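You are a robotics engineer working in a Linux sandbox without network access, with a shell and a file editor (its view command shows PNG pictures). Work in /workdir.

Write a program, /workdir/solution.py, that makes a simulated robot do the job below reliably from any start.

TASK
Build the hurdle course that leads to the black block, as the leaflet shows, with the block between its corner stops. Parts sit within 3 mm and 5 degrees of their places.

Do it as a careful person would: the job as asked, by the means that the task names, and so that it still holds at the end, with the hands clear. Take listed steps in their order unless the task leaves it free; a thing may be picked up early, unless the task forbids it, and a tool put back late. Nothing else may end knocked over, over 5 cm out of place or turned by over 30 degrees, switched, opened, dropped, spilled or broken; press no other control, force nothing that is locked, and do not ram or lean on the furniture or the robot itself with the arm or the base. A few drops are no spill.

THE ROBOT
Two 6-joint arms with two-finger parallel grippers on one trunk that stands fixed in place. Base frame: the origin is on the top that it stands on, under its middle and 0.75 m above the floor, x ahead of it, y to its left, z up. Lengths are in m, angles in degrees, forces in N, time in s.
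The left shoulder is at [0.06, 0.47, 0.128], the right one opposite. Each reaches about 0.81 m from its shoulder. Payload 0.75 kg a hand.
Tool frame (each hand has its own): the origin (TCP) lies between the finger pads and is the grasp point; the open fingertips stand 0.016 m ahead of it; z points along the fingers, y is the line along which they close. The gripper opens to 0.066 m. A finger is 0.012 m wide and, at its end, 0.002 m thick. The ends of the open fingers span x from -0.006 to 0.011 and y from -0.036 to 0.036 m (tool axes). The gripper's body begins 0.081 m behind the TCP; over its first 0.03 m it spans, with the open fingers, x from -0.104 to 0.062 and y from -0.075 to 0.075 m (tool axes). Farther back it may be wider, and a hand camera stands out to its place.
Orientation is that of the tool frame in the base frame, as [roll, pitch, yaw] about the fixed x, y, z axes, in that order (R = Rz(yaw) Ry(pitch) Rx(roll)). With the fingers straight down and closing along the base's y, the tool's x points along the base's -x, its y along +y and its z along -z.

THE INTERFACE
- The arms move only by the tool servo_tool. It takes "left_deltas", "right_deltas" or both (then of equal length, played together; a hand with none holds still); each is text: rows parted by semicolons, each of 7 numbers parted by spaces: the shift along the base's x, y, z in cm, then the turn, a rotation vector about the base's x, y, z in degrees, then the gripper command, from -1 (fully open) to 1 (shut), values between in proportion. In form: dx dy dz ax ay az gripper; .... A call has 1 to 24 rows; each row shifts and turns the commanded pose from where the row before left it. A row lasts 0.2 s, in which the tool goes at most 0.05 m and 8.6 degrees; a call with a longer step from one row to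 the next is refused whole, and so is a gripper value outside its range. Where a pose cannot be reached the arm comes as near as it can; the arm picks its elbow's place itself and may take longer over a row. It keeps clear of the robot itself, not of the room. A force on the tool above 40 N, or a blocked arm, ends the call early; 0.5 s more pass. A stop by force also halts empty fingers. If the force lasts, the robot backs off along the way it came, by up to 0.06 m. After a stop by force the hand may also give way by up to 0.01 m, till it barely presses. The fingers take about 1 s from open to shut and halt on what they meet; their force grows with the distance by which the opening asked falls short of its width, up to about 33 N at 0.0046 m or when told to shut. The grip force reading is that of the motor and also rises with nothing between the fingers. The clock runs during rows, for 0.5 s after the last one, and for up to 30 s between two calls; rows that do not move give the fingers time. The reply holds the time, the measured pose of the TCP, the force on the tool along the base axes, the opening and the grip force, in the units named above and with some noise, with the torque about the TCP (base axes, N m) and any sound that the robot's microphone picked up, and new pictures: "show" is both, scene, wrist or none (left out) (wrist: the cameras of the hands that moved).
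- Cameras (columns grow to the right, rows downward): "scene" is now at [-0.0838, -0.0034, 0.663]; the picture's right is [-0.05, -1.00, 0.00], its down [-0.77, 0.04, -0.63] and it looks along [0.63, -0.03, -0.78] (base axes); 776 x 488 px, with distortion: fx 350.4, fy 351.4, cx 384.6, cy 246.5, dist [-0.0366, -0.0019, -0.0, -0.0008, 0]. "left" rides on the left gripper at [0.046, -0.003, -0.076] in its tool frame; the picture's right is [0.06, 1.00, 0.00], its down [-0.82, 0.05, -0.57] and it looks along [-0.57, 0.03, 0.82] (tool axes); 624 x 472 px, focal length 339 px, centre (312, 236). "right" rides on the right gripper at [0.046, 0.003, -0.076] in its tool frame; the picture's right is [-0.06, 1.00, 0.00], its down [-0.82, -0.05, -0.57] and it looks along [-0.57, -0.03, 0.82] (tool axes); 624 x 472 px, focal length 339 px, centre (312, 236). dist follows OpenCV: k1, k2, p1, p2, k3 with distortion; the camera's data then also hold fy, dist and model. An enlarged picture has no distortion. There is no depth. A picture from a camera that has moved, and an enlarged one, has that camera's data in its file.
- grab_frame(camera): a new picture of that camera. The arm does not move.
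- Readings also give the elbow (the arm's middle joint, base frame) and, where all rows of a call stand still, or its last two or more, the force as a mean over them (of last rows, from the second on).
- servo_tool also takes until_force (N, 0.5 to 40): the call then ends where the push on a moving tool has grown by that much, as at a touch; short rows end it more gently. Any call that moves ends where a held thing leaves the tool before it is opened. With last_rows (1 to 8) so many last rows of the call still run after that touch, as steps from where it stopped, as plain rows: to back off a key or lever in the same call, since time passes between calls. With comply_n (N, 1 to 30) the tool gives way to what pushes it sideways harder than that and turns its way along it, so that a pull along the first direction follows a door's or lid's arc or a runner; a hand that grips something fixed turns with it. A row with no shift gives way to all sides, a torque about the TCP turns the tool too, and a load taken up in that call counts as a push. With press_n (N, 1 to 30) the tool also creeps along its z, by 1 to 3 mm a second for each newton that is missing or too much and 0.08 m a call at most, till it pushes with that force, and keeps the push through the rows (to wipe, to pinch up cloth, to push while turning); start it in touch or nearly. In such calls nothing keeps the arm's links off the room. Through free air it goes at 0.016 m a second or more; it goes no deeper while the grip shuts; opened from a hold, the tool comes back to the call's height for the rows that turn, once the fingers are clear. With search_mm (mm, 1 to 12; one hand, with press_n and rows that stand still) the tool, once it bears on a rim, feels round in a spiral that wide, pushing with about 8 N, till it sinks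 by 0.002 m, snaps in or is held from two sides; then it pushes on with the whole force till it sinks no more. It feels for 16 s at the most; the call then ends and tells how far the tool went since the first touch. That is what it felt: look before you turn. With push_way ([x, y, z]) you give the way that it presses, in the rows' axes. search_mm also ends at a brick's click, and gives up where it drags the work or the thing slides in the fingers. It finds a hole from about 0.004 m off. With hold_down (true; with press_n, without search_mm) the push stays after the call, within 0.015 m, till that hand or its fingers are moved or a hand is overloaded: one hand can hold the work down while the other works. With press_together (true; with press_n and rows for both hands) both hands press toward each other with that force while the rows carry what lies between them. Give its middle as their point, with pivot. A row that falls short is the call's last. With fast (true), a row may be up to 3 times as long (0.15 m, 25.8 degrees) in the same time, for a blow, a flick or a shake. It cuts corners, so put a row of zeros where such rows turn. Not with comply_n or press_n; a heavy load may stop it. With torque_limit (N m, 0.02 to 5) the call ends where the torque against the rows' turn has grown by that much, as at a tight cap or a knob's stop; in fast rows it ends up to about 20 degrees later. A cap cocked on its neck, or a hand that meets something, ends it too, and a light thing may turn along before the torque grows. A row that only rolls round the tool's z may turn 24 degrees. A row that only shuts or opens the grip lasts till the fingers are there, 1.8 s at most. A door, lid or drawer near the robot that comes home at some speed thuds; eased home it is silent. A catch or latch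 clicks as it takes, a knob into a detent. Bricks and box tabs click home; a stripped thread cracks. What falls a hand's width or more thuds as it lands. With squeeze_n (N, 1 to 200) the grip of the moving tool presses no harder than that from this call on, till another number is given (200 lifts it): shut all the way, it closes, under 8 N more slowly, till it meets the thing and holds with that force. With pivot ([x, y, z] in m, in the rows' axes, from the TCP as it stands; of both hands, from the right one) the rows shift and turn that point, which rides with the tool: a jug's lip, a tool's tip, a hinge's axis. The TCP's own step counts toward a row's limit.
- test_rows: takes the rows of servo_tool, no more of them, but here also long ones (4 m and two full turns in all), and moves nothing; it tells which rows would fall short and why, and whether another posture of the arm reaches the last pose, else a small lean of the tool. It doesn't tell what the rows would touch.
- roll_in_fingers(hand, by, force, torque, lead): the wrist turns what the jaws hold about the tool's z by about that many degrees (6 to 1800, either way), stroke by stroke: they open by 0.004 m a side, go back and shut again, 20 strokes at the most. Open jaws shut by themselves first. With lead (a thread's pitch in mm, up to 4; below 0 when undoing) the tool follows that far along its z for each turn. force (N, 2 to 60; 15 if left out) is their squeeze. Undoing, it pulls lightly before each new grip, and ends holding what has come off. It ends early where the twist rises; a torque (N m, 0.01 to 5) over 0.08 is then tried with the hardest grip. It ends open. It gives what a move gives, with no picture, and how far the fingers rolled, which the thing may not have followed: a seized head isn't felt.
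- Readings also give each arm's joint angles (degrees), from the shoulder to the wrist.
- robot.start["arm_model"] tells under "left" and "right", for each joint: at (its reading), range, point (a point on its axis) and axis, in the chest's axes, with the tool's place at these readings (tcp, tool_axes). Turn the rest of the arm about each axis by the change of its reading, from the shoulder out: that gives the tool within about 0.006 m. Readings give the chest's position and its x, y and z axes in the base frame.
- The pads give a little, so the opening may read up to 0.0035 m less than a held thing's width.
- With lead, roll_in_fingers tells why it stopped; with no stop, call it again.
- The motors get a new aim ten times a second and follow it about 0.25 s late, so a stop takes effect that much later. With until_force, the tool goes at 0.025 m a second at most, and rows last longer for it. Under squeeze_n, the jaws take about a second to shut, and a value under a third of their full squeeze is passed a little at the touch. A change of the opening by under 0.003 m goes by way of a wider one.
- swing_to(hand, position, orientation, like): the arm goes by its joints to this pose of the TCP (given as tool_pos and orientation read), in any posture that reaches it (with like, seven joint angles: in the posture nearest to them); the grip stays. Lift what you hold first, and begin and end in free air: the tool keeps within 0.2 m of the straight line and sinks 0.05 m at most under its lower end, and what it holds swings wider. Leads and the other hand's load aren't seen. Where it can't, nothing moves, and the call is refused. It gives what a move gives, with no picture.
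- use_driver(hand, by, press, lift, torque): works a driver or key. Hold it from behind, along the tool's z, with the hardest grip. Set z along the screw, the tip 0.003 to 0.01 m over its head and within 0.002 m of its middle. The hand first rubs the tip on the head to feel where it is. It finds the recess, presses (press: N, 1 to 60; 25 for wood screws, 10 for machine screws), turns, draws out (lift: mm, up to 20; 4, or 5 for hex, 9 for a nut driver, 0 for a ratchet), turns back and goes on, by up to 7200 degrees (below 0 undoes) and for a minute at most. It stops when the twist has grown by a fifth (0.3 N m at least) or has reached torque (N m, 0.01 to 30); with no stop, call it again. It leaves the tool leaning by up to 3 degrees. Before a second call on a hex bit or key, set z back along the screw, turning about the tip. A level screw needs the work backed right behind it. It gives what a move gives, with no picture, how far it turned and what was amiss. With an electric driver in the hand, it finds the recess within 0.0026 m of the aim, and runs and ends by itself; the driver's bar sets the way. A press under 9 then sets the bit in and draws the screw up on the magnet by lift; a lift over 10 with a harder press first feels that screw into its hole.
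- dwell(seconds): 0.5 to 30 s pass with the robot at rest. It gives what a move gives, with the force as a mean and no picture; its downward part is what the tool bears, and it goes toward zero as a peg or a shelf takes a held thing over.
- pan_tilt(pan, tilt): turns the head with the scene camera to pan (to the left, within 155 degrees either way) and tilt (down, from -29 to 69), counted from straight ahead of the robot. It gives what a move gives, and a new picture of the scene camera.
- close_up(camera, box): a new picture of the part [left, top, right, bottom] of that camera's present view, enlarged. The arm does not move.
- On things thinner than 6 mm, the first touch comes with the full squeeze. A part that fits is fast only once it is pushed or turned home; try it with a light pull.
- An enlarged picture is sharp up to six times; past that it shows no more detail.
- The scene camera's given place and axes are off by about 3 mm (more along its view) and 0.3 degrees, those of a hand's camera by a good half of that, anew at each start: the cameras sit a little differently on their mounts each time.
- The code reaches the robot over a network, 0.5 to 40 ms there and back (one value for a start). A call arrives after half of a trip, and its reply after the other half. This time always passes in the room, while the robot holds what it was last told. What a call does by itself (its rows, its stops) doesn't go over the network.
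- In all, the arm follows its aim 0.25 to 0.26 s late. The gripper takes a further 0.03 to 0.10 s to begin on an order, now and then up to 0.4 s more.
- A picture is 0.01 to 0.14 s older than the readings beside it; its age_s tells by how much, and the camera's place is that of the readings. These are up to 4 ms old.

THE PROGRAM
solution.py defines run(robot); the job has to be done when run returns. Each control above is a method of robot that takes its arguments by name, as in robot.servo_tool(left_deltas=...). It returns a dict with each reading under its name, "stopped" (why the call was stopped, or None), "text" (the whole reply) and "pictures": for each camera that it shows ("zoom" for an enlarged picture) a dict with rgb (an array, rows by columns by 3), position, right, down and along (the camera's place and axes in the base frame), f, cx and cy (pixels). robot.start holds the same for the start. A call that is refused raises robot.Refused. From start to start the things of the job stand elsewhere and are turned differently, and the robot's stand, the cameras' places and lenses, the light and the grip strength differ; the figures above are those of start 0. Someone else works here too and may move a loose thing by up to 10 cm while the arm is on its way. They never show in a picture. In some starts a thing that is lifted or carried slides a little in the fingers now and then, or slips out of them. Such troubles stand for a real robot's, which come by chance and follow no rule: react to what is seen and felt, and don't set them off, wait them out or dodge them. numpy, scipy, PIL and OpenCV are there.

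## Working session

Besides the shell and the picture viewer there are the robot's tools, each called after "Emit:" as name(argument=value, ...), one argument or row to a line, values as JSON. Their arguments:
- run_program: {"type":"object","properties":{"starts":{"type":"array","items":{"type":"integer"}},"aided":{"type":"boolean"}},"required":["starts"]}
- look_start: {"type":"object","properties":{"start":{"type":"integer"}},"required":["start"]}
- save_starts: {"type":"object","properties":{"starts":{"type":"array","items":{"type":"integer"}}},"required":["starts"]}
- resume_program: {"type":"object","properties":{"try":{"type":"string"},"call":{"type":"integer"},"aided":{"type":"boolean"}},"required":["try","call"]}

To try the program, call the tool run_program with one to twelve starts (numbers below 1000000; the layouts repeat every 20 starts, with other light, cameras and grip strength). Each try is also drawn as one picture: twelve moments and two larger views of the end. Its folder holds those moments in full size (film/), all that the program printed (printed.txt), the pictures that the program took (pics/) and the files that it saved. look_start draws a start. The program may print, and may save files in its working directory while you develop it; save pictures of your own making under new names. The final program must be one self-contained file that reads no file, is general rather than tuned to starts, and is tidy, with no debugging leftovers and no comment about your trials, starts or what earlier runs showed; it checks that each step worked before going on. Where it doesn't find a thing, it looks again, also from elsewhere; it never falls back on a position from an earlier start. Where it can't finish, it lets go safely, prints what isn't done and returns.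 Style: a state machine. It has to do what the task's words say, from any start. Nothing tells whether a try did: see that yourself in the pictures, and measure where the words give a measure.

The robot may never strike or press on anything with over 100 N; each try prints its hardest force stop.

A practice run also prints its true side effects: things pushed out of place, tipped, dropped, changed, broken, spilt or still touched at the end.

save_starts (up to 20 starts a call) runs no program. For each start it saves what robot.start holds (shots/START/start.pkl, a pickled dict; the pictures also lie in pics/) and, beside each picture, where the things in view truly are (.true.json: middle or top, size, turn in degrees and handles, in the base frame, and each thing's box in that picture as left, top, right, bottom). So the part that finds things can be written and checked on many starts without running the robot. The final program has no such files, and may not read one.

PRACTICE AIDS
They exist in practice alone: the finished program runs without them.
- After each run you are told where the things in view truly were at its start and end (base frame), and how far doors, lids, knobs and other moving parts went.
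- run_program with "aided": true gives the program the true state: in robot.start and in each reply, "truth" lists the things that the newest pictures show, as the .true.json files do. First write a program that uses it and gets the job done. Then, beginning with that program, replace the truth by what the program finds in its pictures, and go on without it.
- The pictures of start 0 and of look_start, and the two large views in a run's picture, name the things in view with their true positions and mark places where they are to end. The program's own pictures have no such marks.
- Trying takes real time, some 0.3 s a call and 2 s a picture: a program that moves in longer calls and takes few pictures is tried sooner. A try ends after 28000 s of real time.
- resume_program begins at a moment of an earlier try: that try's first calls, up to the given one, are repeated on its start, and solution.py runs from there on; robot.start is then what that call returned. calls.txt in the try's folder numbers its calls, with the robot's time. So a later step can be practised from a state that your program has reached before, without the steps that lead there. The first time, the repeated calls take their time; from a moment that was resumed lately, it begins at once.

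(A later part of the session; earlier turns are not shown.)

```bash
cd /workdir; cat src/f_plan.py
```

```text
# ---------------------------------------------------------------- planning

LIFT = 28 * MM
FINGER_GAPS = ((8 * MM, 0.0), (3.5 * MM, 0.8))
ROOM_COSTS = np.array([np.inf, 2.5, 1.0, 0.1, 0.0])
REGRASP_COST = 4.0
JOINT_SPARE = np.array([5, 5, 12, 8, 8, 12]) * DEG


def backed(tools, distances):
    """Tool poses drawn back along their fingers."""
    result = np.array(tools)
    result[..., :3, 3] -= result[..., :3, 2] * np.asarray(distances)[..., None]
    return result


def rate(arm, grasps, frames, relief, wanted=None):
    """What each grasp costs on a part at each pose (inf where the arm can't do it), and how wide to open."""
    tools = (frames[None] @ grasps.frames[:, None]).reshape(-1, 4, 4)
    grasp = np.repeat(np.arange(len(grasps.frames)), len(frames))
    costs, openings = np.full(len(tools), np.inf), np.zeros(len(tools))
    left = np.flatnonzero((tools[:, 2, 2] < -np.cos(70 * DEG)) & (abs(tools[:, 2, 1]) < np.sin(42 * DEG))
                          & (True if wanted is None else wanted[grasp]))
    stations = np.stack([backed(tools[left], grasps.backs[grasp[left]] * share) for share in (0, 0.3, 0.65, 1)]
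                        + [shifted(tools[left], LIFT * UP)])
    joints = arm.solve(stations)
    able = within_limits(joints).all(0) & (abs(joints - joints[0]) < 50 * DEG).all((0, 2))
    spare = np.minimum(joints - JOINT_LOW, JOINT_HIGH - joints).min(0)
    costs_near_limits = np.zeros(len(tools))
    costs_near_limits[left] = 3 * np.maximum(0, 1 - spare / JOINT_SPARE).sum(1)
    left, stations, joints = left[able], stations[:4, able], joints[0, able]
    room = np.minimum(relief.room(stations[0], BODY_CLOUD), relief.room_of(arm.forearm_points(joints)))
    left, stations, joints, room = left[room > 0], stations[:, room > 0], joints[room > 0], room[room > 0]
    room = np.minimum(room, relief.room(stations[3], BODY_CLOUD))
    posture = (0.6 * (np.arccos(-tools[left, 2, 2].clip(-1)) / (30 * DEG)) ** 2 + 0.6 * (tools[left, 2, 1] / 0.35) ** 2
               + np.maximum(0, 35 * DEG - joints[:, 4]) / (20 * DEG) + 0.2 * (joints[:, 5] / np.pi) ** 2
               + costs_near_limits[left])
    for width in np.unique(grasps.widths[grasp[left]]):
        mine = grasps.widths[grasp[left]] == width
        least = np.minimum(room[mine], relief.room(stations[0, mine], finger_cloud(width)))
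        for gap, gap_cost in FINGER_GAPS:
            opening = min(width + 2 * gap, OPEN)
            rooms = [least] + [relief.room(station[mine], finger_cloud(opening)) for station in stations]
            cost = posture[mine] + gap_cost + ROOM_COSTS[np.searchsorted(Relief.MARGINS, np.min(rooms, 0))]
            better = left[mine][cost < costs[left[mine]]]
            openings[better], costs[left[mine]] = opening, np.minimum(cost, costs[left[mine]])
    return costs.reshape(-1, len(frames)), openings.reshape(-1, len(frames))


@dataclass(eq=False)
class Place:
    """Where a part may be let go, with the cost of doing so and of all that has to follow."""
    frame: np.ndarray
    cost: float
    goal: Goal = None
    settled: np.ndarray = None


@dataclass(eq=False)
class Move:
    """A part, the arm and the grasp to take it with, and the places to which it may go."""
    cost: float
    part: Part
    arm: Arm
    tool: np.ndarray
    grasp: int
    opening: float
    places: list


def free_spots(world, relief, part):
    """Flat, empty spots of the table, some between the arms and some near the part."""
    step = 5
    heights = cv2.dilate(relief.heights, np.ones((step, step), np.uint8))[::step, ::step].astype(np.float32) * Relief.LEVEL
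    points = np.dstack([(np.indices(heights.shape).transpose(1, 2, 0) * step * MM + Relief.CORNER), heights])

    def disc(radius):
        return cv2.getStructuringElement(cv2.MORPH_ELLIPSE, (2 * int(radius / MM / step) + 1,) * 2)

    footprint = disc(part.kind.shape.size + 10 * MM)
    flat = (cv2.dilate(heights, footprint) - cv2.erode(heights, footprint) < MM) & (heights < PLATE_TOP + MM)
    points, crowding = points[flat], (cv2.dilate(heights, disc(0.1)) - heights)[flat]
    table = np.vstack([apply(frame, solid.points) for solid, frame in world.floors] + list(SHOULDERS.values()))
    sides = ConvexHull(table[:, :2]).equations
    holes = apply(world.plate, np.array([(*hole, 0) for hole in HOLES]) * MM)[:, :2]
    usable = (points[:, :2] @ sides[:, :2].T + sides[:, 2]).max(1) < -0.03
    usable &= np.linalg.norm(points[:, None, :2] - holes, axis=2).min(1) > part.kind.shape.size + 8 * MM
    points, crowding = points[usable], crowding[usable]
    reaches = np.linalg.norm(points[:, None, :2] - np.array(list(SHOULDERS.values()))[:, :2], axis=2)
    spots = []
    for count, remoteness in ((6, reaches.max(1)), (4, abs(reaches.min(1) - 0.38) + 0.3 * np.linalg.norm(points - part.centre, axis=1))):
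        for _ in range(count):
            badness = remoteness + crowding.clip(0.02, 0.15)
            for spot in spots:
                badness[np.linalg.norm(points - spot, axis=1) < 0.06] = np.inf
            if len(badness) and np.isfinite(badness.min()):
                spots.append(points[badness.argmin()])
    return spots


def waystations(world, relief, part, arms):
    """Spots and poses in which a part can be put down on its way, priced by the cheapest way on from there."""
    kind, places = part.kind, []
    ends = [Place(goal.frame, 0.0, goal) for goal in world.goals if goal.kind is kind and not world.part_in(goal)]
    ends = [end for end in ends if end.goal.step == ends[0].goal.step]
    symmetries = np.array(kind.symmetries)
    for spot, yaw, (released, settled, cost) in itertools.product(
            free_spots(world, relief, part), np.arange(0, 360, 30 if kind is STOP else 15 if kind is BAR else 45) * DEG, kind.set_downs):
        frames = [turn(2, yaw) @ upright_turn(up) for up in (released, settled)]
        frames = [shifted(frame, spot - (*apply(frame, kind.shape.centre)[:2], kind.shape.lowest(frame))) for frame in frames]
        if not any(abs(place.frame @ symmetries - frames[0]).max((1, 2)).min() < 1e-6 for place in places[-40:]):
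            places.append(Place(frames[0], cost + REGRASP_COST, None, frames[1]))
    put, take = {}, {}
    for arm in arms:
        for table, frames in ((put, [place.frame for place in places]), (take, [place.settled for place in places])):
            for frame in frames:
                key = (arm.side, frame.tobytes())
                table[key] = put[key] if key in put else rate(arm, kind.grasps, frame @ symmetries, relief)[0].min(1)
    direct = {arm: place_costs(arm, kind, kind.grasps, ends, relief).min(0) for arm in arms}
    onward = np.full(len(places), np.inf)
    for _ in range(3):
        after = {arm: np.min([direct[arm]] + [put[arm.side, place.frame.tobytes()] + place.cost + later
                                              for place, later in zip(places, onward)], 0) for arm in arms}
        onward = np.array([min((take[arm.side, place.settled.tobytes()] + after[arm]).min() for arm in arms)
                           for place in places])
    return [Place(place.frame, place.cost + later, None, place.settled)
            for place, later in zip(places, onward) if np.isfinite(later)]


def place_costs(arm, kind, grasps, places, relief, wanted=None):
    """The cost of going on by each place (rows) with each grasp (columns)."""
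    rows = [rate(arm, grasps, place.frame @ np.array(kind.symmetries), relief, wanted)[0].min(1) + place.cost
            + grasps.costs * (1.0 if place.goal else 0.3) for place in places]
    return np.array(rows).reshape(len(places), len(grasps.costs))


def cheapest_move(part, arms, places, relief, aversion):
    """The best way to take a part so that it can go to one of the places, or None."""
    kind, moves = part.kind, []
    frames = part.frame @ np.array(kind.symmetries)
    for arm in arms:
        costs, openings = rate(arm, kind.grasps, frames, relief)
        costs += aversion(arm, frames[None] @ kind.grasps.frames[:, None])
        wanted = np.isfinite(costs).any(1)
        if wanted.any():
            onward = place_costs(arm, kind, kind.grasps, places, relief, wanted)
            costs += onward.min(0)[:, None]
            grasp, twin = np.unravel_index(costs.argmin(), costs.shape)
            best = [places[k] for k in np.argsort(onward.min(1))[:40] if not places[k].goal]
            moves.append(Move(costs[grasp, twin], part, arm, frames[twin] @ kind.grasps.frames[grasp], grasp,
                              openings[grasp, twin], [place for place in places if place.goal] + best))
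    return min((move for move in moves if np.isfinite(move.cost)), key=lambda move: move.cost, default=None)


def gap_between(one, other):
    """The distance between two parts, seen from above."""
    first, second = (apply(part.frame, part.kind.shape.cloud)[:, :2] for part in (one, other))
    return cKDTree(first).query(second)[0].min()


def plan(world, arms, parts, goals, aversion):
    """The cheapest move of one of the parts toward a free goal, by way of a regrasp where that is better."""
    blockers = {goal: [part for part in world.loose_parts() if gap_between(part, Part(goal.kind, goal.frame)) < 3 * MM]
                for goal in goals}
    ends = {part: [Place(goal.frame, 0.0, goal) for goal in goals if set(blockers[goal]) <= {part}] for part in parts}
    reliefs = {part: Relief(world.solids(without=part)) for part in parts if ends[part]}
    moves = [cheapest_move(part, arms, ends[part], relief, aversion) for part, relief in reliefs.items()]
    if not any(move and move.cost < 7 for move in moves):
        moves += [cheapest_move(part, arms, ends[part] + waystations(world, relief, part, arms), relief, aversion)
                  for part, relief in reliefs.items()]
    return min(filter(None, moves), key=lambda move: move.cost, default=None)


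def plan_clearing(world, arms, goals, aversion):
    """A move that takes a loose part away from the goals or from the parts that belong there, or None."""
    wanted = world.loose_parts([goals[0].kind]) + [Part(goal.kind, goal.frame) for goal in goals]
    gaps = {part: min(gap_between(part, other) for other in wanted if other is not part) for part in world.loose_parts()}
    for part in sorted((part for part in gaps if gaps[part] < 0.06), key=gaps.get):
        relief = Relief(world.solids(without=part))
        places = [place for place in waystations(world, relief, part, arms)
                  if all(gap_between(Part(part.kind, place.settled), other) > 0.06 for other in wanted if other is not part)]
        move = cheapest_move(part, arms, places, relief, aversion) if places else None
        if move:
            return move
    return None


def rising(arm, joints, height):
    """Joint angles that raise the tool straight to a height, drawing in where the arm is too short."""
    tool = tool_of(joints)
    rises = np.linspace(0, max(height - arm.tools_at(joints)[2, 3], 1e-4), 12)
    tools = np.repeat(tool[None], len(rises), 0)
    wrists = tool[:3, 3] - HAND * tool[:3, 2] + rises[:, None] * UP
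    reach = max(REACH, np.linalg.norm(wrists[0]))
    wrists[:, :2] *= np.minimum(1, np.sqrt((reach ** 2 - wrists[:, 2] ** 2).clip(1e-4)) / np.hypot(*wrists[:, :2].T))[:, None]
    tools[:, :3, 3] = wrists + HAND * tool[:3, 2]
    path = np.unwrap(np.vstack([joints, joints_of(tools)]), axis=0)[1:]
    return np.clip(path, np.minimum(JOINT_LOW, joints), np.maximum(JOINT_HIGH, joints))


def find_path(arm, end, cloud, relief):
    """Legs of joint angles up, across and down to end, as low as keeps the cloud well clear; or None."""
    def rooms(joints):
        return np.minimum(relief.room(arm.tools_at(joints), cloud), relief.room_of(arm.forearm_points(joints)))

    start = arm.joints
    heights = arm.tools_at(np.array([start, end]))[:, 2, 3]
    for height in np.arange(heights.min(), 0.46, 0.015):
        up, down = rising(arm, start, height), rising(arm, end, height)
        across_rooms = rooms(np.vstack([up[-1], subdivided([up[-1], down[-1]], 12 * MM, 3 * DEG)]))
        if across_rooms.min() == Relief.MARGINS[-1]:
            if all(room.min() >= min(room[0], 6 * MM) for room in (rooms(up), rooms(down))):
                return [leg for leg, needed in ((up, height > heights[0] + MM), (down[-1], True),
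                                                (down[::-1], height > heights[1] + MM)) if needed]
    return None
```

```bash
cd /workdir; cat src/g_job.py
```

```text
# ---------------------------------------------------------------- the job

class State(Enum):
    SET_UP = auto()
    CALIBRATE = auto()
    SURVEY = auto()
    CHOOSE = auto()
    SEARCH = auto()
    INSPECT = auto()
    GRASP = auto()
    CARRY = auto()
    SEAT = auto()
    RELEASE = auto()
    VERIFY = auto()
    RECOVER = auto()
    FINISH = auto()
    DONE = auto()


SEAT_OFFSETS = np.array([(0, 0, 0)] * 3 + [(1, 0, 0), (0, 1, 0), (-1, 0, 0), (0, -1, 0),
                                           (1.4, 1.4, 0), (-1.4, 1.4, 0), (-1.4, -1.4, 0), (1.4, -1.4, 0)]) * MM
SEARCH_POINTS = [(x, y, 0) for y in (-0.15, 0.15, -0.45, 0.45) for x in (-0.12, 0.12)]
TRIES_PER_STEP, TRIES_PER_GOAL, MOST_INTERRUPTIONS = 6, 5, 40


def parking_pose(side):
    way = 1 if side == 'left' else -1
    return pose((0.1, 0.72 * way, 0.28)) @ turn(2, (180 + 60 * way) * DEG) @ turn(0, np.pi)


def looking_pose(arm, point, distance, slant, heading, lean):
    """The tool pose whose camera sees a point at a distance, slant off the fingers' direction."""
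    rotation = turn(2, heading) @ turn(1, np.pi - lean)
    ray = rotation[:3, :3] @ (-np.sin(slant), 0, np.cos(slant))
    return shifted(rotation, point - ray * distance - apply(rotation, arm.mount[:3, 3]))


class Job:
    """The state machine. Each state's method does its step, checks it and returns the next state."""

    def __init__(self, robot):
        self.robot, self.world = robot, World(robot)
        self.arms = [Arm(robot, side) for side in SHOULDERS]
        self.rng = np.random.default_rng(1)
        self.tries, self.failed_tools = Counter(), []
        self.move = self.held = self.place = self.release_opening = None
        self.state = State.SET_UP

    def run(self):
        while self.state is not State.DONE:
            self.state = self.step()
        if not self.world.goals:
            print('Not done: the whole course, as its plate was not found.')
        for goal in self.world.goals:
            if not self.world.part_in(goal):
                print(f'Not done: {goal.name}.')

    def step(self):
        try:
            return getattr(self, self.state.name.lower())()
        except (Interrupted, self.robot.Refused, ValueError, IndexError, cv2.error) as trouble:
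            print(f'{self.state.name.capitalize()} was interrupted: {trouble}')
            return State.DONE if self.tried('interruption') > MOST_INTERRUPTIONS + 5 else State.RECOVER

    # ---- helpers

    @property
    def arm(self):
        return self.move.arm

    @property
    def kind(self):
        return self.move.part.kind

    def tried(self, what):
        """Counts one more try of something and tells how many there have been."""
        self.tries[what] += 1
        return self.tries[what]

    def travel(self, arm, tool, load=np.zeros((0, 3))):
        """Takes an arm to a tool pose over everything that is known to stand on the table."""
        end = arm.solve(tool)
        if abs(end - arm.joints).max() > 2 * DEG:
            cloud = np.vstack([BODY_CLOUD, finger_cloud(arm.opening), load])
            legs = find_path(arm, end, cloud, Relief(self.world.solids()))
            if legs is None:
                raise Interrupted('no free way')
            arm.follow(legs, FAST)

    def park(self, but=None):
        for arm in self.arms:
            if arm is not but:
                if np.linalg.norm(arm.tool[:3, 3] - parking_pose(arm.side)[:3, 3]) > 0.04:
                    self.travel(arm, parking_pose(arm.side))
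                if not arm.synced:
                    arm.swing(parking_pose(arm.side))

    def spread_fingers(self, arm, tool, least):
        """Opens the fingers, fully if there is room for that at a tool pose, so that they hide less."""
        roomy = Relief(self.world.solids()).room(tool[None], finger_cloud(OPEN))[0] >= 3 * MM
        opening = OPEN if roomy else least
        if abs(arm.opening - opening) > 3 * MM:
            arm.set_opening(opening)

    def viewing_poses(self, arm, points, nearest, farthest):
        """Safe tool poses, spread over the arm's range, from which its camera sees one of the points."""
        uniform = self.rng.uniform
        tools = np.array([looking_pose(arm, self.rng.choice(points), uniform(nearest, farthest), uniform(18, 50) * DEG,
                                       uniform(-np.pi, np.pi), uniform(-25, 35) * DEG) for _ in range(1500)])
        able = within_limits(arm.solve(tools)) & within_limits(arm.solve(shifted(tools, 0.03 * UP)))
        tools = tools[able & (tools[:, 2, 3] < 0.24)][:400]
        cloud, relief = np.vstack([BODY_CLOUD, finger_cloud(OPEN)]), Relief(self.world.solids())
        for shift in np.array([(0, 0, -45), (20, 20, -20), (20, -20, -20), (-20, 20, -20), (-20, -20, -20)]) * MM:
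            tools = tools[relief.room(shifted(tools, shift), cloud) == Relief.MARGINS[-1]]
        return tools

    def hover_over(self, point, nearest, farthest):
        """Takes the arm that gets the nearest and steepest clear view of a point there; None if neither can."""
        found = []
        solids = [(solid, inverse(frame)) for solid, frame in self.world.solids()
                  if solid.depth(apply(inverse(frame), point)) < -12 * MM]
        for arm in self.arms:
            for tool in self.viewing_poses(arm, [point], nearest, farthest)[:60]:
                eye = apply(tool, arm.mount[:3, 3])
                if all(solid.pierced(apply(into, eye), apply(into, [point]), 5 * MM)[0] > 1 for solid, into in solids):
                    found.append((angle_between(eye - point, UP) + np.linalg.norm(eye - point) / nearest, arm, tool))
        if not found:
            return None
        _, arm, tool = min(found, key=lambda entry: entry[0])
        self.park(but=arm)
        self.travel(arm, tool)
        self.spread_fingers(arm, tool, arm.opening)
        return arm

    def close_view(self, arm, part):
        return arm.look(part.centre, part.kind.shape.size + 12 * MM, self.world.solids(without=part))

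    def learn(self, arm, least):
        """Measures the hand camera's pose on the plate and, if enough marks show, refines the arm's model."""
        view, doubt = arm.look(screens=self.world.solids()[1:]), arm.camera_doubt()
        if doubt[:3].max() > 0.4 * DEG or doubt[3:].max() > 2 * MM:
            view.frame = search_camera(view, self.world.plate, np.repeat([doubt[:3].max(), doubt[3:].max()], 3), self.rng)
        sighting = sight_plate([view], self.world.plate, doubt * 3)
        if sighting.match > 0.6 and sighting.count > least:
            arm.learn(sighting)

    # ---- getting ready

    def set_up(self):
        for arm in self.arms:
            arm.swing(parking_pose(arm.side))
        if not any(self.world.turn_head(pan, tilt) for pan, tilt in ((0, 52), (0, 62), (25, 50), (-25, 50), (0, 40))):
            return State.DONE
        self.world.survey()
        return State.CALIBRATE

    def calibrate(self):
        """Shows the plate to each hand's camera from the poses that tell the most about its arm."""
        points = apply(self.world.plate, self.rng.uniform((-0.03, -0.1, PLATE_TOP), (0.03, 0.1, PLATE_TOP), (50, 3)))
        for arm in self.arms:
            self.park(but=arm)
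            tools = self.viewing_poses(arm, points, 0.17, 0.42)
            while len(tools) and len(arm.sightings) < 9 and self.tried(('calibration', arm.side)) < 20:
                cameras, slopes = arm.camera_slopes(arm.solve(tools))
                distances = np.linalg.norm(cameras[:, :3, 3] - self.world.plate[:3, 3], axis=1)
                slopes = slopes / MODEL_NOISE[:, None] / np.maximum(1, distances / 0.25)[:, None, None] ** 2
                gain = np.linalg.slogdet(np.eye(6) + slopes @ arm.doubt @ np.swapaxes(slopes, 1, 2))[1]
                gain -= 0.3 * abs(arm.solve(tools) - arm.joints).max(1)
                if not arm.sightings:
                    gain = -abs(distances - 0.25) - abs(cameras[:, 2, 2] + 0.95)
                self.travel(arm, tools[gain.argmax()])
                tools = np.delete(tools, gain.argmax(), 0)
                self.learn(arm, 60)
        self.tried('calibrated')
        if min(len(arm.sightings) for arm in self.arms) < 4:
            print('The hand cameras could not be calibrated on the plate.')
            return State.FINISH
        return State.SURVEY

    # ---- deciding

    def survey(self):
        self.park()
        self.world.survey()
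        return State.CHOOSE

    def aversion(self, arm, tools):
        """Extra cost for grasps like those that have failed."""
        costs = np.zeros(tools.shape[:-2])
        for failed in self.failed_tools:
            costs += 2.0 * ((np.linalg.norm(tools[..., :3, 3] - failed[:3, 3], axis=-1) < 12 * MM)
                            & ((tools[..., :3, :3] * failed[:3, :3]).sum((-1, -2)) > 1 + 2 * np.cos(25 * DEG)))
        return costs

    def choose(self):
        goals = self.world.open_goals()
        if not goals:
            return State.VERIFY
        allowed = TRIES_PER_STEP + TRIES_PER_GOAL * sum(goal.step == goals[0].step for goal in self.world.goals)
        if self.tried(('step', goals[0].step)) > allowed:
            return State.FINISH
        self.move = plan(self.world, self.arms, self.world.loose_parts([goals[0].kind]), goals, self.aversion)
        if self.move is None and self.tries['search']:
            self.move = plan_clearing(self.world, self.arms, goals, self.aversion)
        self.tries['look'] = self.tries['carry'] = self.tries['search'] = 0
        return State.INSPECT if self.move else State.SEARCH

    def search(self):
        """Looks from the hands: at the parts that seem impossible to take, and all over the table for missing ones."""
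        kind = self.world.open_goals()[0].kind
        self.tried('search')
        for part in self.world.loose_parts([kind]):
            arm = self.hover_over(part.centre, 0.13, 0.26)
            if arm and not self.world.remeasure(part, self.close_view(arm, part)):
                self.world.parts.remove(part)
        for point in SEARCH_POINTS:
            if self.world.missing(kind):
                arm = self.hover_over(apply(self.world.plate, point + self.rng.uniform(-0.05, 0.05, 3) * (1, 1, 0)), 0.28, 0.4)
                if arm:
                    self.world.gather(arm.look(), arm.look)
        return State.CHOOSE

    # ---- taking a part

    def inspect(self):
        """Hovers over the part, measures it with the hand's camera and plans the grasp anew."""
        arm, part, here = self.arm, self.move.part, self.move.tool
        hover = backed(here, self.kind.grasps.backs[self.move.grasp])
        self.park(but=arm)
        self.spread_fingers(arm, hover, self.move.opening)
        self.travel(arm, hover)
        if not self.world.remeasure(part, self.close_view(arm, part)):
            print(f'The {self.kind.name} is not where it was.')
            return self.forget(part)
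        if part not in self.world.loose_parts():
            return State.CHOOSE

        def aversion(other, tools):
            turned = (tools[..., :3, :3] * here[:3, :3]).sum((-1, -2)) < 1 + 2 * np.cos(15 * DEG)
            return self.aversion(other, tools) + 1.0 * turned + 2.0 * (other is not arm)

        move = cheapest_move(part, self.arms, self.move.places, Relief(self.world.solids(without=part)), aversion)
        if move is None or move.cost > self.move.cost + 3 or self.tried('look') > 4:
            return State.CHOOSE
        self.move, step = move, difference(here, move.tool)
        close = move.arm is arm and np.linalg.norm(step[:3]) < 22 * DEG and np.linalg.norm(step[3:]) < 12 * MM
        return State.GRASP if close else State.INSPECT

    def forget(self, part):
        """Clears the view, so that a part whose pose is in doubt is looked for anew."""
        self.park()
        self.world.parts.remove(part)
        return State.SURVEY

    def grasp(self):
        arm, move, grasps = self.arm, self.move, self.kind.grasps
        width, back = grasps.widths[move.grasp], grasps.backs[move.grasp]
        arm.grip = float(np.clip(1 - 2 * move.opening / OPEN, -1, 1))
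        for distance in (back - 8 * MM, back - 18 * MM):
            arm.glide(backed(move.tool, distance))
        arm.settle(backed(move.tool, back - 18 * MM), (1.3 * MM, 2 * MM))
        arm.glide(move.tool, free=False)
        if np.linalg.norm(arm.tool[:3, 3] - move.tool[:3, 3]) < 4.5 * MM:
            arm.settle(move.tool, (1.2 * MM, 1.2 * MM))
            arm.set_opening(0)
        if not width - 5 * MM < arm.opening < width + 2.5 * MM:
            print(f'The fingers did not get hold of the {self.kind.name}.')
            self.failed_tools.append(move.tool)
            arm.set_opening(move.opening)
            arm.glide(backed(arm.tool, back), free=False)
            return self.forget(move.part)
        self.held = self.squared_up(inverse(arm.tool) @ move.part.frame)
        self.world.parts.remove(move.part)
        arm.glide(shifted(arm.tool, LIFT * UP), GENTLE, free=False)
        return State.CARRY

    def squared_up(self, held):
        """A part's pose in the tool frame after the fingers have centred it and lined it up with their pads."""
        planned = inverse(self.move.tool) @ self.move.part.frame
        pivot = inverse(planned)[:3, 3]
        return nudged(planned, difference(planned, held, pivot) * (0, 1, 0, 1, 0, 1), pivot)

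    def holds(self):
        return self.held is not None and self.arm.opening > 5 * MM

    def measure_held(self):
        """Updates where the part sits in the hand, from the hand's camera and the head's."""
        if not self.holds():
            raise Interrupted(f'the {self.kind.name} slipped out')
        arm, shape = self.arm, self.kind.shape
        centre = apply(arm.tool @ self.held, shape.centre)
        views = near, far = arm.look(centre, shape.size + 7 * MM), self.world.look_at(centre, shape.size * 1.2)
        into = inverse(arm.tool)
        fingers = hand_solids(np.eye(4), arm.opening + 3.7 * MM)
        around = [(solid, into @ frame) for solid, frame in self.world.solids()]
        near.frame, near.screens, near.slack = arm.mount, fingers[:2] + around, 0.1 * MM
        far.frame, far.screens, far.slack = into @ far.frame, fingers + around + arm.link_solids(into), 1.0 * MM
        fit = fit_held(self.kind, self.held, views)
        if fit.match > 0.45:
            self.held = fit.frame

    # ---- putting it down

    def carry(self):
        """Picks the best place for the part as it is held and takes it there."""
        arm, kind, part = self.arm, self.kind, self.move.part
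        self.measure_held()
        relief, tool = Relief(self.world.solids()), inverse(self.held)
        grasp = Grasps(tool[None], kind.grasps.widths[[self.move.grasp]], np.array([grasp_back(kind.shape, tool)]), np.zeros(1))

        def best_of(places):
            costs = place_costs(arm, kind, grasp, places, relief)[:, 0]
            return places[costs.argmin()] if np.isfinite(costs).any() else None

        place = best_of(self.move.places) if self.tried('carry') <= 2 else None
        if place is None:
            place = best_of(waystations(self.world, relief, part, self.arms)) or Place(part.frame, 0.0, None, part.frame)
        frames = place.frame @ np.array(kind.symmetries)
        costs, openings = rate(arm, grasp, frames, relief)
        twin = costs[0].argmin()
        self.place = Place(frames[twin], 0.0, place.goal, place.settled)
        self.release_opening = max(openings[0, twin], grasp.widths[0] + 7 * MM)
        self.travel(arm, shifted(self.place.frame @ tool, LIFT * UP), apply(self.held, kind.shape.cloud))
        return State.SEAT

    def aim(self):
        """The tool pose, as the arm's model counts, that puts the part in its place."""
        arm = self.arm
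        self.measure_held()
        target = self.place.frame @ inverse(self.held)
        if self.place.goal:
            view = arm.look(screens=self.world.solids()[1:] + Part(self.kind, arm.tool @ self.held).solids)
            sighting = sight_plate([view], self.world.plate, np.repeat([0.15 * DEG, 0.8 * MM], 3), (6, 4, 2, 2))
            if sighting.match > 0.5 and sighting.count > 8:
                target = view.frame @ inverse(sighting.frame) @ target
        return target

    def push_home(self, target):
        """Lowers the part in one steady way, as the joints follow best then; tells whether it went all the way in."""
        arm, sinks = self.arm, self.kind.sinks
        foot = apply(self.held, (0, 0, -PEG_LENGTH if PEG in self.kind.shape.solids else 0))
        for clearance in (12 * MM, 7 * MM, 3 * MM):
            arm.glide(shifted(target, (sinks + clearance) * UP))
        arm.settle(shifted(target, (sinks + 3 * MM) * UP), (0.8 * MM, 2 * MM), foot)
        arm.glide(shifted(target, -1.5 * MM * UP), GENTLE, free=False)
        for push in (3 * MM, 5 * MM):
            miss = difference(target, arm.tool, foot)[3:]
            if 1.5 * MM < miss[2] < sinks - 4 * MM:
                arm.glide(shifted(target, (miss[0], miss[1], -push)), GENTLE, free=False)
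        return difference(target, arm.tool, foot)[5] < 3 * MM

    def seat(self):
        """Sets the part down on a free spot, or into its goal, feeling round that if it doesn't go in."""
        arm = self.arm
        if not self.place.goal:
            target = self.aim()
            for clearance in (12 * MM, 4 * MM):
                arm.glide(shifted(target, clearance * UP))
            arm.glide(target, GENTLE, free=False)
            return State.RELEASE
        for offset in SEAT_OFFSETS:
            if self.push_home(shifted(self.aim(), offset)):
                return State.RELEASE
            arm.glide(shifted(arm.tool, 12 * MM * UP), GENTLE, free=False)
            arm.glide(shifted(self.place.frame @ inverse(self.held), (self.kind.sinks + 17 * MM) * UP))
        print(f'The {self.place.goal.name} did not go in.')
        self.tries['carry'] += 2
        return State.CARRY

    def release(self):
        arm, kind, place = self.arm, self.kind, self.place
        back = grasp_back(kind.shape, inverse(self.held))
        part, self.held = Part(kind, place.frame if place.goal else place.settled), None
        self.world.parts.append(part)
        arm.set_opening(self.release_opening)
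        arm.glide(backed(arm.tool, back), free=False)
        self.spread_fingers(arm, arm.tool, arm.opening)
        if place.goal:
            self.learn(arm, 15)
            self.check(arm, part, place.goal)
        elif not self.world.remeasure(part, self.close_view(arm, part)):
            return self.forget(part)
        return State.SURVEY

    def check(self, arm, part, goal):
        """Looks from a hand whether a part sits in its goal, and notes it if not."""
        fit = fit_part(part.kind.shape, part.frame, [self.close_view(arm, part)], SEATED_DOUBT)
        if fit.counts.sum() > 20 and (fit.match < 0.5 or not sits_in(goal, fit.frame)):
            print(f'The {goal.name} does not sit right.')
            part.frame = fit.frame
            if fit.match < 0.5:
                self.forget(part)

    # ---- ending

    def verify(self):
        """Takes a close look at each part of the course, and a second one from a hand where it seems off."""
        if self.tried('verification') > 3:
            return State.FINISH
        self.park()
        doubtful = []
        for goal in self.world.goals:
            part = self.world.part_in(goal)
            view = self.world.look_at(part.centre, part.kind.shape.size * 1.2, self.world.solids(without=part))
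            fit = fit_part(part.kind.shape, part.frame, [view], SEATED_DOUBT * (0.4, 0.4, 0.4, 1, 1, 0.2))
            if fit.counts.sum() > 20 and (fit.match < 0.5 or not sits_in(goal, fit.frame)):
                doubtful.append((part, goal))
        for part, goal in doubtful:
            arm = self.hover_over(part.centre, 0.13, 0.26)
            if arm:
                self.learn(arm, 15)
                self.check(arm, part, goal)
        return State.SURVEY if self.world.open_goals() else State.FINISH

    def recover(self):
        """After an interruption: gets the hands clear and goes on with the part that is held, if any."""
        for arm in self.arms:
            if arm.command is None:
                arm.regain()
        if not self.holds():
            self.held = None
        for arm in self.arms:
            carrying = self.held is not None and arm is self.arm
            if not carrying and arm.grip == 1:
                arm.set_opening(arm.opening + 14 * MM)
            if arm.tool[2, 3] < 0.2:
                arm.back_off(25 * MM * (UP if carrying else -arm.tool[:3, 2]))
        if self.held is not None and (self.tries['carry'] > 5 or self.tries['interruption'] > MOST_INTERRUPTIONS):
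            return self.put_down()
        if self.tries['interruption'] > MOST_INTERRUPTIONS:
            return State.FINISH
        if self.held is not None:
            return State.CARRY
        return State.SURVEY if self.tries['calibrated'] else State.CALIBRATE if self.world.floors else State.SET_UP

    def put_down(self):
        """Lowers the part that is held onto whatever lies under it."""
        arm, frame = self.arm, self.arm.tool @ self.held
        points = np.vstack([apply(frame, self.kind.shape.cloud), apply(arm.tool, finger_cloud(arm.opening)),
                            apply(arm.tool, BODY_CLOUD)])
        drop = (points[:, 2] - Relief(self.world.solids()).heights_under(points)).min() - MM
        frame = shifted(frame, -drop * UP)
        self.place, self.release_opening = Place(frame, 0.0, None, frame), arm.opening + 10 * MM
        arm.glide(frame @ inverse(self.held), free=False)
        return State.RELEASE

    def finish(self):
        self.park()
        return State.DONE


def run(robot):
    Job(robot).run()
```

```bash
cd /workdir; cat w/dev.py w/build.py w/off.py w/tp2.py w/fake.py w/v1.py w/v2.py
```

```text
# ======== development harness (not part of the final program)
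import pickle, time, os, sys, traceback, json
np.set_printoptions(precision=2, suppress=True, linewidth=200)
CFG = json.load(open('/workdir/w/cfg.json'))
LOGF = None
def log(*w):
    LOGF.write('[%4d %4.0f] ' % (REC.n, time.time() - T0) + ' '.join('%.2f' % x if isinstance(x, (float, np.floating)) else str(x) for x in w) + '\n'); LOGF.flush()
def fmt(d): return 'rot%s mm%s' % (np.round(d[:3] / DEG, 1), np.round(d[3:] / MM, 1))
class Rec:
    def __init__(s, robot):
        s.robot, s.Refused, s.start, s.n, s.truth, s.calls = robot, robot.Refused, robot.start, 0, [], []
    def __getattr__(s, name):
        f = getattr(s.robot, name)
        def call(**k):
            r = f(**k); s.n += 1
            if r.get('truth'): s.truth = r['truth']
            s.calls.append((s.n, name, k, {a: b for a, b in r.items() if a != 'pictures'}))
            if r.get('stopped'): log('STOPPED', r['stopped'])
            if 'sound' in r.get('text', '').lower(): log('SOUND', [l for l in r['text'].split('\n') if 'sound' in l.lower()])
            return r
        return call
SHARED = {'racks': RACKS, 'body': HAND_BODY, 'peg': [PEG]}
CLASSES = (Job, World, Arm, Part, Move, Place, Goal, View, Solid, Grasps, Fit)
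def freeze(o, memo):
    if o is REC: return ('@robot',)
    if isinstance(o, Kind): return ('@kind', o.name)
    if isinstance(o, State): return ('@state', o.name)
    if isinstance(o, Solid):
        for n, L in SHARED.items():
            for i, x in enumerate(L):
                if x is o: return ('@solid', n, i)
    if isinstance(o, CLASSES):
        if id(o) not in memo:
            memo[id(o)] = d = {'@cls': type(o).__name__}
            for k, v in o.__dict__.items():
                if isinstance(o, View) and k in ('maps', 'grey'): v = {}
                if isinstance(o, View) and k == 'grey': continue
                if isinstance(o, View) and k == 'rgb': v = cv2.imencode('.jpg', (v * 128).clip(0, 255).astype('u1'), [cv2.IMWRITE_JPEG_QUALITY, 97, cv2.IMWRITE_JPEG_SAMPLING_FACTOR, cv2.IMWRITE_JPEG_SAMPLING_FACTOR_444])[1]
                d[k] = freeze(v, memo)
        return memo[id(o)]
    if isinstance(o, Counter): return o
    if isinstance(o, (list, tuple, set)): return type(o)(freeze(x, memo) for x in o)
    if isinstance(o, dict): return {k: freeze(v, memo) for k, v in o.items()}
    return o
def thaw(o, memo):
    if isinstance(o, tuple) and o and isinstance(o[0], str) and o[0].startswith('@'):
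        return REC if o[0] == '@robot' else next(k for k in KINDS if k.name == o[1]) if o[0] == '@kind' else State[o[1]] if o[0] == '@state' else SHARED[o[1]][o[2]]
    if isinstance(o, dict) and '@cls' in o:
        if id(o) not in memo:
            memo[id(o)] = x = object.__new__(globals()[o['@cls']])
            for k, v in o.items():
                if k != '@cls': x.__dict__[k] = thaw(v, memo)
            if o['@cls'] == 'View': x.rgb = (x.rgb if x.rgb.ndim == 3 else cv2.imdecode(x.rgb, 1)).astype('f4') / 128
        return memo[id(o)]
    if isinstance(o, Counter): return o
    if isinstance(o, (list, tuple, set)): return type(o)(thaw(x, memo) for x in o)
    if isinstance(o, dict): return {k: thaw(v, memo) for k, v in o.items()}
    return o
def draw_fit(name, shape, frame, views):
    ims = []
    for v in views:
        im = (np.sqrt(v.rgb[:, :, ::-1].clip(0)) * 220).clip(0, 255).astype('u1').copy()
        pts, _ = shape.outline(apply(inverse(frame), v.eye), max(1.0 * MM, shape.size / 40)); P = apply(frame, pts); ok = v.shows(P)
        for u, k in zip(v.project(P).clip(-9e3, 9e3), ok): cv2.circle(im, (int(u[0] * 16), int(u[1] * 16)), 18, (0, 255, 0) if k else (255, 0, 255), -1, cv2.LINE_AA, 4)
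        ims.append(cv2.resize(im, None, fx=400 / im.shape[0], fy=400 / im.shape[0], interpolation=cv2.INTER_AREA)[:400])
    cv2.imwrite('dbg/%04d_%s.jpg' % (REC.n, name), np.hstack(ims))
def truth_gap(kind, frame, job):
    T = [t for t in REC.truth if 'centre' in t and t['name'].split()[-1] == kind.name.split()[-1]]
    if not T: return ''
    off = np.r_[job.world.plate[:2, 3] - (np.round((job.world.plate[:2, 3] - [.03, 0]) / .05) * .05 + [.03, 0]), 0]
    c = apply(frame, kind.shape.centre) - off; t = min(T, key=lambda t: np.linalg.norm(c - t['centre']))
    return 'truth e=%s tilt %.0f/%s yaw %.1f/%s' % (np.round((c - t['centre']) / MM, 1), angle_between(frame[:3, 2], UP) / DEG, t['tilt'], np.arctan2(frame[1, 0], frame[0, 0]) / DEG, t['yaw'])
_fit_part = fit_part
LASTFIT = {}
def fit_part(shape, guess, views, *a, **k):
    f = _fit_part(shape, guess, views, *a, **k); LASTFIT['views'] = views; LASTFIT['fit'] = f
    if JOB.state is State.VERIFY: log('  verify', shape.colour, f.match, f.counts, fmt(difference(guess, f.frame, shape.centre)))
    return f
def wrap(cls, name):
    def deco(g):
        old = getattr(cls, name)
        setattr(cls, name, lambda self, *a, **k: g(self, old, *a, **k))
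    return deco
@wrap(Job, 'push_home')
def _(s, old, target):
    k = len(MOVES); n = REC.n; ok = old(s, target); foot = apply(s.held, (0, 0, -PEG_LENGTH if PEG in s.kind.shape.solids else 0))
    log('  push', ok, ' '.join(('' if m[5] else '*') + str((difference(target, m[8], foot)[3:] / MM).round(1)).replace('  ', ' ') for m in MOVES[k:])); return ok
@wrap(Job, 'check')
def _(s, old, arm, part, goal):
    before = part.frame; old(s, arm, part, goal); f = LASTFIT['fit']
    log('  check', goal.name, f.match, f.hits, fmt(difference(before, f.frame, part.kind.shape.centre)))
    draw_fit('chk', part.kind.shape, f.frame, LASTFIT['views'])
@wrap(Arm, 'learn')
def _(s, old, sighting):
    d = difference(s.tool @ s.mount, sighting.frame); old(s, sighting)
    log('  learn', s.side, sighting.count, sighting.match, 'before', fmt(d), 'after', fmt(difference(s.tool @ s.mount, sighting.frame)))
@wrap(Arm, 'follow')
def _(s, old, legs, stride, free=True):
    try: old(s, legs, stride, free)
    finally:
        r = REC.calls[-1][3]; end = np.atleast_2d(legs[-1])[-1]
        MOVES.append((REC.n, s.side, s.reading.copy(), s.way.copy(), None if s.command is None else joints_of(inverse(s.shoulder) @ s.command), free, stride, end - s.joints, s.tool))
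        if CFG.get('moves'): log('    move', s.side[0], 'str%.0f' % (stride / MM), 'miss', fmt(difference(s.tools_at(end), s.tool)), 'F', np.array(r.get(s.side + '_wrist_force')), 'w', s.opening / MM)
MOVES = []
@wrap(World, 'remeasure')
def _(s, old, part, view):
    before = part.frame; ok = old(s, part, view); f = LASTFIT['fit']
    log('  remeasure', ok, f.matches, f.hits, fmt(difference(before, part.frame, part.kind.shape.centre)), truth_gap(part.kind, part.frame, JOB))
    draw_fit('pre', part.kind.shape, part.frame, [view] + ([part.view] if part.view else [])); return ok
@wrap(Job, 'measure_held')
def _(s, old, *a):
    before = s.held; old(s, *a); f = LASTFIT['held']
    log('  held', f.matches, f.hits, fmt(difference(before, s.held, s.kind.shape.centre)), 'w', s.arm.opening / MM, truth_gap(s.kind, s.arm.tool @ s.held, s))
    draw_fit('held', s.kind.shape, s.held, LASTFIT['views'])
_fit_held = fit_held
def fit_held(*a):
    LASTFIT['held'] = _fit_held(*a); return LASTFIT['held']
_sight_plate = sight_plate
def sight_plate(views, plate, *a, **k):
    g = _sight_plate(views, plate, *a, **k)
    if JOB.state is not State.CALIBRATE or g.match < 0.7: log('  sight', g.count, g.match, fmt(difference(views[0].frame, g.frame)))
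    return g
_print = print
def print(*a, **k):
    log('PRINT', *a); _print(*a, **k)
    if sys.exc_info()[0] and not issubclass(sys.exc_info()[0], (Interrupted, REC.Refused)): log(traceback.format_exc())
def run(robot):
    global REC, LOGF, T0, JOB
    os.makedirs('dbg', exist_ok=True); os.makedirs('st', exist_ok=True); LOGF = open('log.txt', 'w'); T0 = time.time(); REC = Rec(robot)
    if CFG.get('resume'):
        d = pickle.load(open(CFG['resume'], 'rb')); REC.start = d['start']; REC.n = d['n']; JOB = thaw(d['job'], {})
    else: JOB = Job(REC)
    steps = 0
    try:
        while JOB.state is not State.DONE:
            st = JOB.state
            if st in (State.CHOOSE, State.CARRY, State.SEAT) and CFG.get('save', 1):
                pickle.dump(dict(job=freeze(JOB, {}), start=REC.start, n=REC.n), open('st/%04d_%s.pkl' % (REC.n, st.name), 'wb'))
            if st is State.CHOOSE:
                done = sum(bool(JOB.world.part_in(g)) for g in JOB.world.goals); log('== done', done, 'known', len(JOB.world.parts))
                if done >= CFG.get('until', 99): break
            if 'hook' in globals() and hook(JOB): break
            JOB.state = JOB.step()
            m = JOB.move; note = ''
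            if st in (State.CHOOSE, State.INSPECT) and m: note = '%s %s cost %.1f w%.0f open %.0f lean %.0f at %s' % (m.part.kind.name, m.arm.side, m.cost, m.part.kind.grasps.widths[m.grasp] / MM, m.opening / MM, angle_between(m.tool[:3, 2], -UP) / DEG, np.round(m.tool[:3, 3] / MM))
            if st is State.CARRY and JOB.place: note = '%s lean %.0f' % (JOB.place.goal.name if JOB.place.goal else 'spot %s' % np.round(JOB.place.frame[:3, 3] / MM), angle_between(JOB.arm.tool[:3, 2], -UP) / DEG)
            log(st.name, '->', JOB.state.name, note)
            if st is State.SET_UP:
                pickle.dump(dict(job=freeze(JOB, {}), start=REC.start, n=REC.n), open('st/%04d_%s.pkl' % (REC.n, JOB.state.name), 'wb'))
                if CFG.get('setup_only'): break
            if time.time() - T0 > CFG.get('seconds', 3000): break
        for g in JOB.world.goals:
            if not JOB.world.part_in(g) and JOB.state is State.DONE: print('Not done:', g.name)
    except Exception:
        log(traceback.format_exc()); raise
    finally:
        pickle.dump(dict(moves=MOVES, calls=REC.calls), open('calls.pkl', 'wb'))
import sys,glob
src=[open(f).read().strip('\n') for f in sorted(glob.glob('/workdir/src/*.py'))]
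text='\n\n\n'.join(src)+'\n'
open('/workdir/w/core.py','w').write(text)
if len(sys.argv)>1 and sys.argv[1]=='final': open('/workdir/solution.py','w').write(text)
elif len(sys.argv)>1: open('/workdir/solution.py','w').write(text+'\n\n'+open(f'/workdir/w/{sys.argv[1]}.py').read())
print(len(text.splitlines()),'lines')
import sys,os,glob,json,pickle,types
sys.path.insert(0,'/workdir/w')
_s=open('/workdir/w/core.py').read()+open('/workdir/w/dev.py').read()
exec(compile(_s,'/workdir/solution.py','exec'))
class _R:
    class Refused(Exception): pass
    n=0; truth=[]; calls=[]
REC=_R(); LOGF=sys.stdout; T0=time.time(); print=_print
def load(path):
    global JOB
    d=pickle.load(open(path,'rb')); REC.start=d['start']; JOB=thaw(d['job'],{}); return JOB
def pic(path):
    p=json.load(open(path[:-4]+'.json')); p['rgb']=cv2.imread(path)[:,:,::-1].copy(); return p
def hand_view(arm,path):
    p=pic(path); arm.reading=joints_of(inverse(arm.shoulder)@told_pose(p)@inverse(arm.told_mount))
    return View(p,arm.tool@arm.mount,arm.white,hand_solids(arm.tool,OPEN)[:2])
from off import *
import fake
def get(n):
    f=glob.glob(f'/workdir/runs/012_start{n}/st/*CALIBRATE.pkl')
    if f: return load(f[0])
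    import off
    R=fake.Fake(n); J=off.JOB=Job(R); J.world.turn_head(0,52); J.world.survey(); return J
def desc(T,arm): return 'lean %.0f side %.0f q %s'%(angle_between(T[:3,2],-UP)/DEG,np.arcsin(T[2,1])/DEG,(arm.solve(T)/DEG).round().astype(int)[[2,4]])
def cmp(n,W):
    T=fake.truth(n); off=np.r_[W.plate[:2,3]-(np.round((W.plate[:2,3]-[.03,0])/.05)*.05+[.03,0]),0]
    for p in W.parts:
        x=min(T,key=lambda x:np.linalg.norm(p.centre-off-x['centre'])); e=(p.centre-off-x['centre'])/MM; tilt=angle_between(p.frame[:3,2],UP)/DEG
        if np.linalg.norm(e)>3.5 or (p.kind is not BAR and abs(tilt-x['tilt'])>6): print('   ERR %s %s e=%s tilt %.0f/%d'%(p.kind.name,p.centre.round(3),e.round(1),tilt,x['tilt']))
if __name__=='__main__':
  for n in map(int,sys.argv[1:]):
    J=get(n); W=J.world; print('==',n%20,len(W.parts),'floors',len(W.floors),'fix',len(W.fixtures)); cmp(n,W); zero=lambda a,t:0
    for it in range(40):
        goals=W.open_goals()
        if not goals: break
        kind=goals[0].kind; t=time.time()
        m=plan(W,J.arms,W.loose_parts([kind]),goals,zero)
        if m is None:
            print('  NO PLAN',kind.name,[p.centre.round(3) for p in W.loose_parts([kind])]); m=plan_clearing(W,J.arms,goals,zero)
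            if m is None: print('  STUCK'); W.goals=[g for g in W.goals if g not in goals]; continue
        kind=m.part.kind; rel=Relief(W.solids(m.part)); g=kind.grasps; one=Grasps(*(a[m.grasp:m.grasp+1] for a in(g.frames,g.widths,g.backs,g.costs)))
        c=place_costs(m.arm,kind,one,m.places,rel)[:,0]; pl=m.places[c.argmin()]; fr=pl.frame@np.array(kind.symmetries); cc,oo=rate(m.arm,one,fr,rel); T=fr[cc.argmin()]@one.frames[0]
        if m.cost>4 or not pl.goal: print('  %-12s %s cost %.1f %.0fs w%.0f pick %s -> %s %s'%(kind.name,m.arm.side[0],m.cost,time.time()-t,one.widths[0]/MM,desc(m.tool,m.arm),'GOAL' if pl.goal else 'spot%s up%s'%(pl.frame[:3,3].round(2),pl.frame[2,:3].round(1)),desc(T,m.arm)))
        m.part.frame=pl.frame if pl.goal else pl.settled
import pickle,json,time,sys,glob
from core import *
np.set_printoptions(precision=4,suppress=True,linewidth=170)
class Fake:
    class Refused(Exception): pass
    def __init__(s,n):
        d=pickle.load(open(glob.glob(f'/workdir/runs/*_start{n}/mosaic.pkl')[-1],'rb')); s.start=d['start']; s.L=d['log']; s.n=0
        s.p=s.L[0]['pictures']['scene']; s.tiles=sorted([r['pictures']['zoom'] for r in s.L[1:]],key=lambda p:p['f'])
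    def pan_tilt(s,**k): return s.L[0]
    def grab_frame(s,**k): return s.L[0]
    def close_up(s,camera,box):
        s.n+=1
        p=s.p; K=np.array([[p['f'],0,p['cx']],[0,p['fy'],p['cy']],[0,0,1]]); c=cv2.undistortPoints(np.array(box,float).reshape(2,1,2),K,np.array(p['dist'],float))[:,0]
        f=776/(c[1,0]-c[0,0]); cx=-c[0,0]*f; cy=244-c[:,1].mean()*f
        K0=K.copy(); K0[:2,2]-=.5
        g=cv2.initUndistortRectifyMap(K0,np.array(p['dist'],float),None,np.array([[f,0,cx-.5],[0,f,cy-.5],[0,0,1]]),(776,488),cv2.CV_32FC1)
        im=cv2.remap(p['rgb'],*g,cv2.INTER_LINEAR)
        for t in s.tiles:
            r=f/t['f']; src=t['rgb'] if r>0.8 else cv2.GaussianBlur(t['rgb'],(0,0),0.35/r)
            cv2.warpAffine(src,np.array([[r,0,cx-.5-(t['cx']-.5)*r],[0,r,cy-.5-(t['cy']-.5)*r]]),(776,488),im,cv2.INTER_LINEAR,cv2.BORDER_TRANSPARENT)
        return {'pictures':{'zoom':dict(p,rgb=im,f=f,cx=cx,cy=cy)}}
def truth(n):
    T={}
    for c in('scene','left','right'):
        t=json.load(open(f'/workdir/shots/{n%20}/pics/000_{c}.true.json')); t=t if isinstance(t,list) else t['things']
        for x in t:
            if 'centre' in x: T[(x['name'],)+tuple(x['centre'])]=x
    return list(T.values())
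def overlay(view,solids,col=(0,255,0),im=None):
    if im is None: im=(view.rgb[:,:,::-1]*200).clip(0,255).astype('u1').copy()
    for s,f in solids:
        P=apply(f,s.points)
        if (apply(inverse(view.frame),P)[:,2]>0.01).all():
            cv2.polylines(im,[cv2.convexHull((view.project(P).clip(-9e4,9e4)*16).astype('i4'))],True,col,1,cv2.LINE_AA,4)
    return im
from tp2 import *
ims=[]
for n,c in ((40,(.5,.04)),(22,(.5,.3)),(41,(.43,-.14)),(43,(.423,-.404)),(53,(.464,-.5)),(34,(.397,-.397)),(47,(.48,-.3)),(52,(.488,-.103)),(46,(.42,-.5))):
    J=get(n); W=J.world; p=min(W.parts,key=lambda p:np.linalg.norm(p.centre[:2]-c)); v=p.view
    im=(np.sqrt(v.rgb[:,:,::-1].clip(0))*220).clip(0,255).astype('u1').copy()
    fake.overlay(v,W.floors[1:]+W.fixtures,(255,255,0),im)
    pts,_=p.kind.shape.outline(apply(inverse(p.frame),v.eye),1*MM); P=apply(p.frame,pts)
    for u,k in zip(v.project(P),v.shows(P)): cv2.circle(im,(int(u[0]),int(u[1])),1,(0,160,0) if k else (255,0,255),-1)
    im=im[:488,:776] if p.kind is BAR else cv2.resize(im[94:394,150:626],(776,488))
    cv2.putText(im,str(n%20),(10,40),0,1.3,(0,0,255),3); ims.append(cv2.resize(im,(520,327),interpolation=cv2.INTER_AREA))
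cv2.imwrite('a.png',np.vstack([np.hstack(ims[k:k+3]) for k in (0,3,6)]))
from tp2 import *
import off
for n in (22,24,29,34,37,39):
    R=fake.Fake(n); J=off.JOB=Job(R); W=J.world; W.turn_head(0,52); W.find_fixtures(W.overview()); v=W.overview()
    offp=np.r_[W.plate[:2,3]-(np.round((W.plate[:2,3]-[.03,0])/.05)*.05+[.03,0]),0]
    boards=[f for s,f in W.floors if s is BOARD.solids[0]]
    for b in boards:
        print(n,'board',((b[:3,3]-offp)/MM).round(1)[:2],'yaw %.1f'%(np.arctan2(b[1,0],b[0,0])/DEG),end=' edges ')
        for ax,sg in((0,1),(0,-1),(1,1),(1,-1)):
            t=np.linspace(-.11,.11,40); P=np.zeros((40,3)); P[:,ax]=sg*.135; P[:,1-ax]=t; o=np.zeros(3); o[ax]=sg; ow=b[:3,:3]@o
            P[:,2]=0 if (v.eye-apply(b,P[20]))@ow>0 else .008
            Pw=apply(b,P); c=W.look_at(Pw[20],.09); px,nr=across(c,Pw,np.tile(ow,(40,1))); d,f=colour_edges(c,'wood',px,nr,15)
            k=((c.project(Pw+ow*MM)-px)*nr).sum(1); print('%s%s:%.1f(z%d)'%('+' if sg>0 else '-','xy'[ax],np.median((d/k)[f]) if f.any() else np.nan,P[0,2]/MM),end=' ')
        out=[]
        for s,f in W.floors:
            if f is b and s.size<.03:
                sh=Shape('black',[s]); c=W.look_at(apply(b,s.centre),.035); ft=fit_part(sh,b,[c],np.r_[1e-4,1e-4,1e-3,.004,.004,1e-5])
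                if ft.match>.6: out.append('%s%s'%((s.centre[:2]/MM).astype(int),(apply(inverse(b),ft.frame[:3,3])[:2]/MM).round(1)))
        print('\n      holders',' '.join(out))
```

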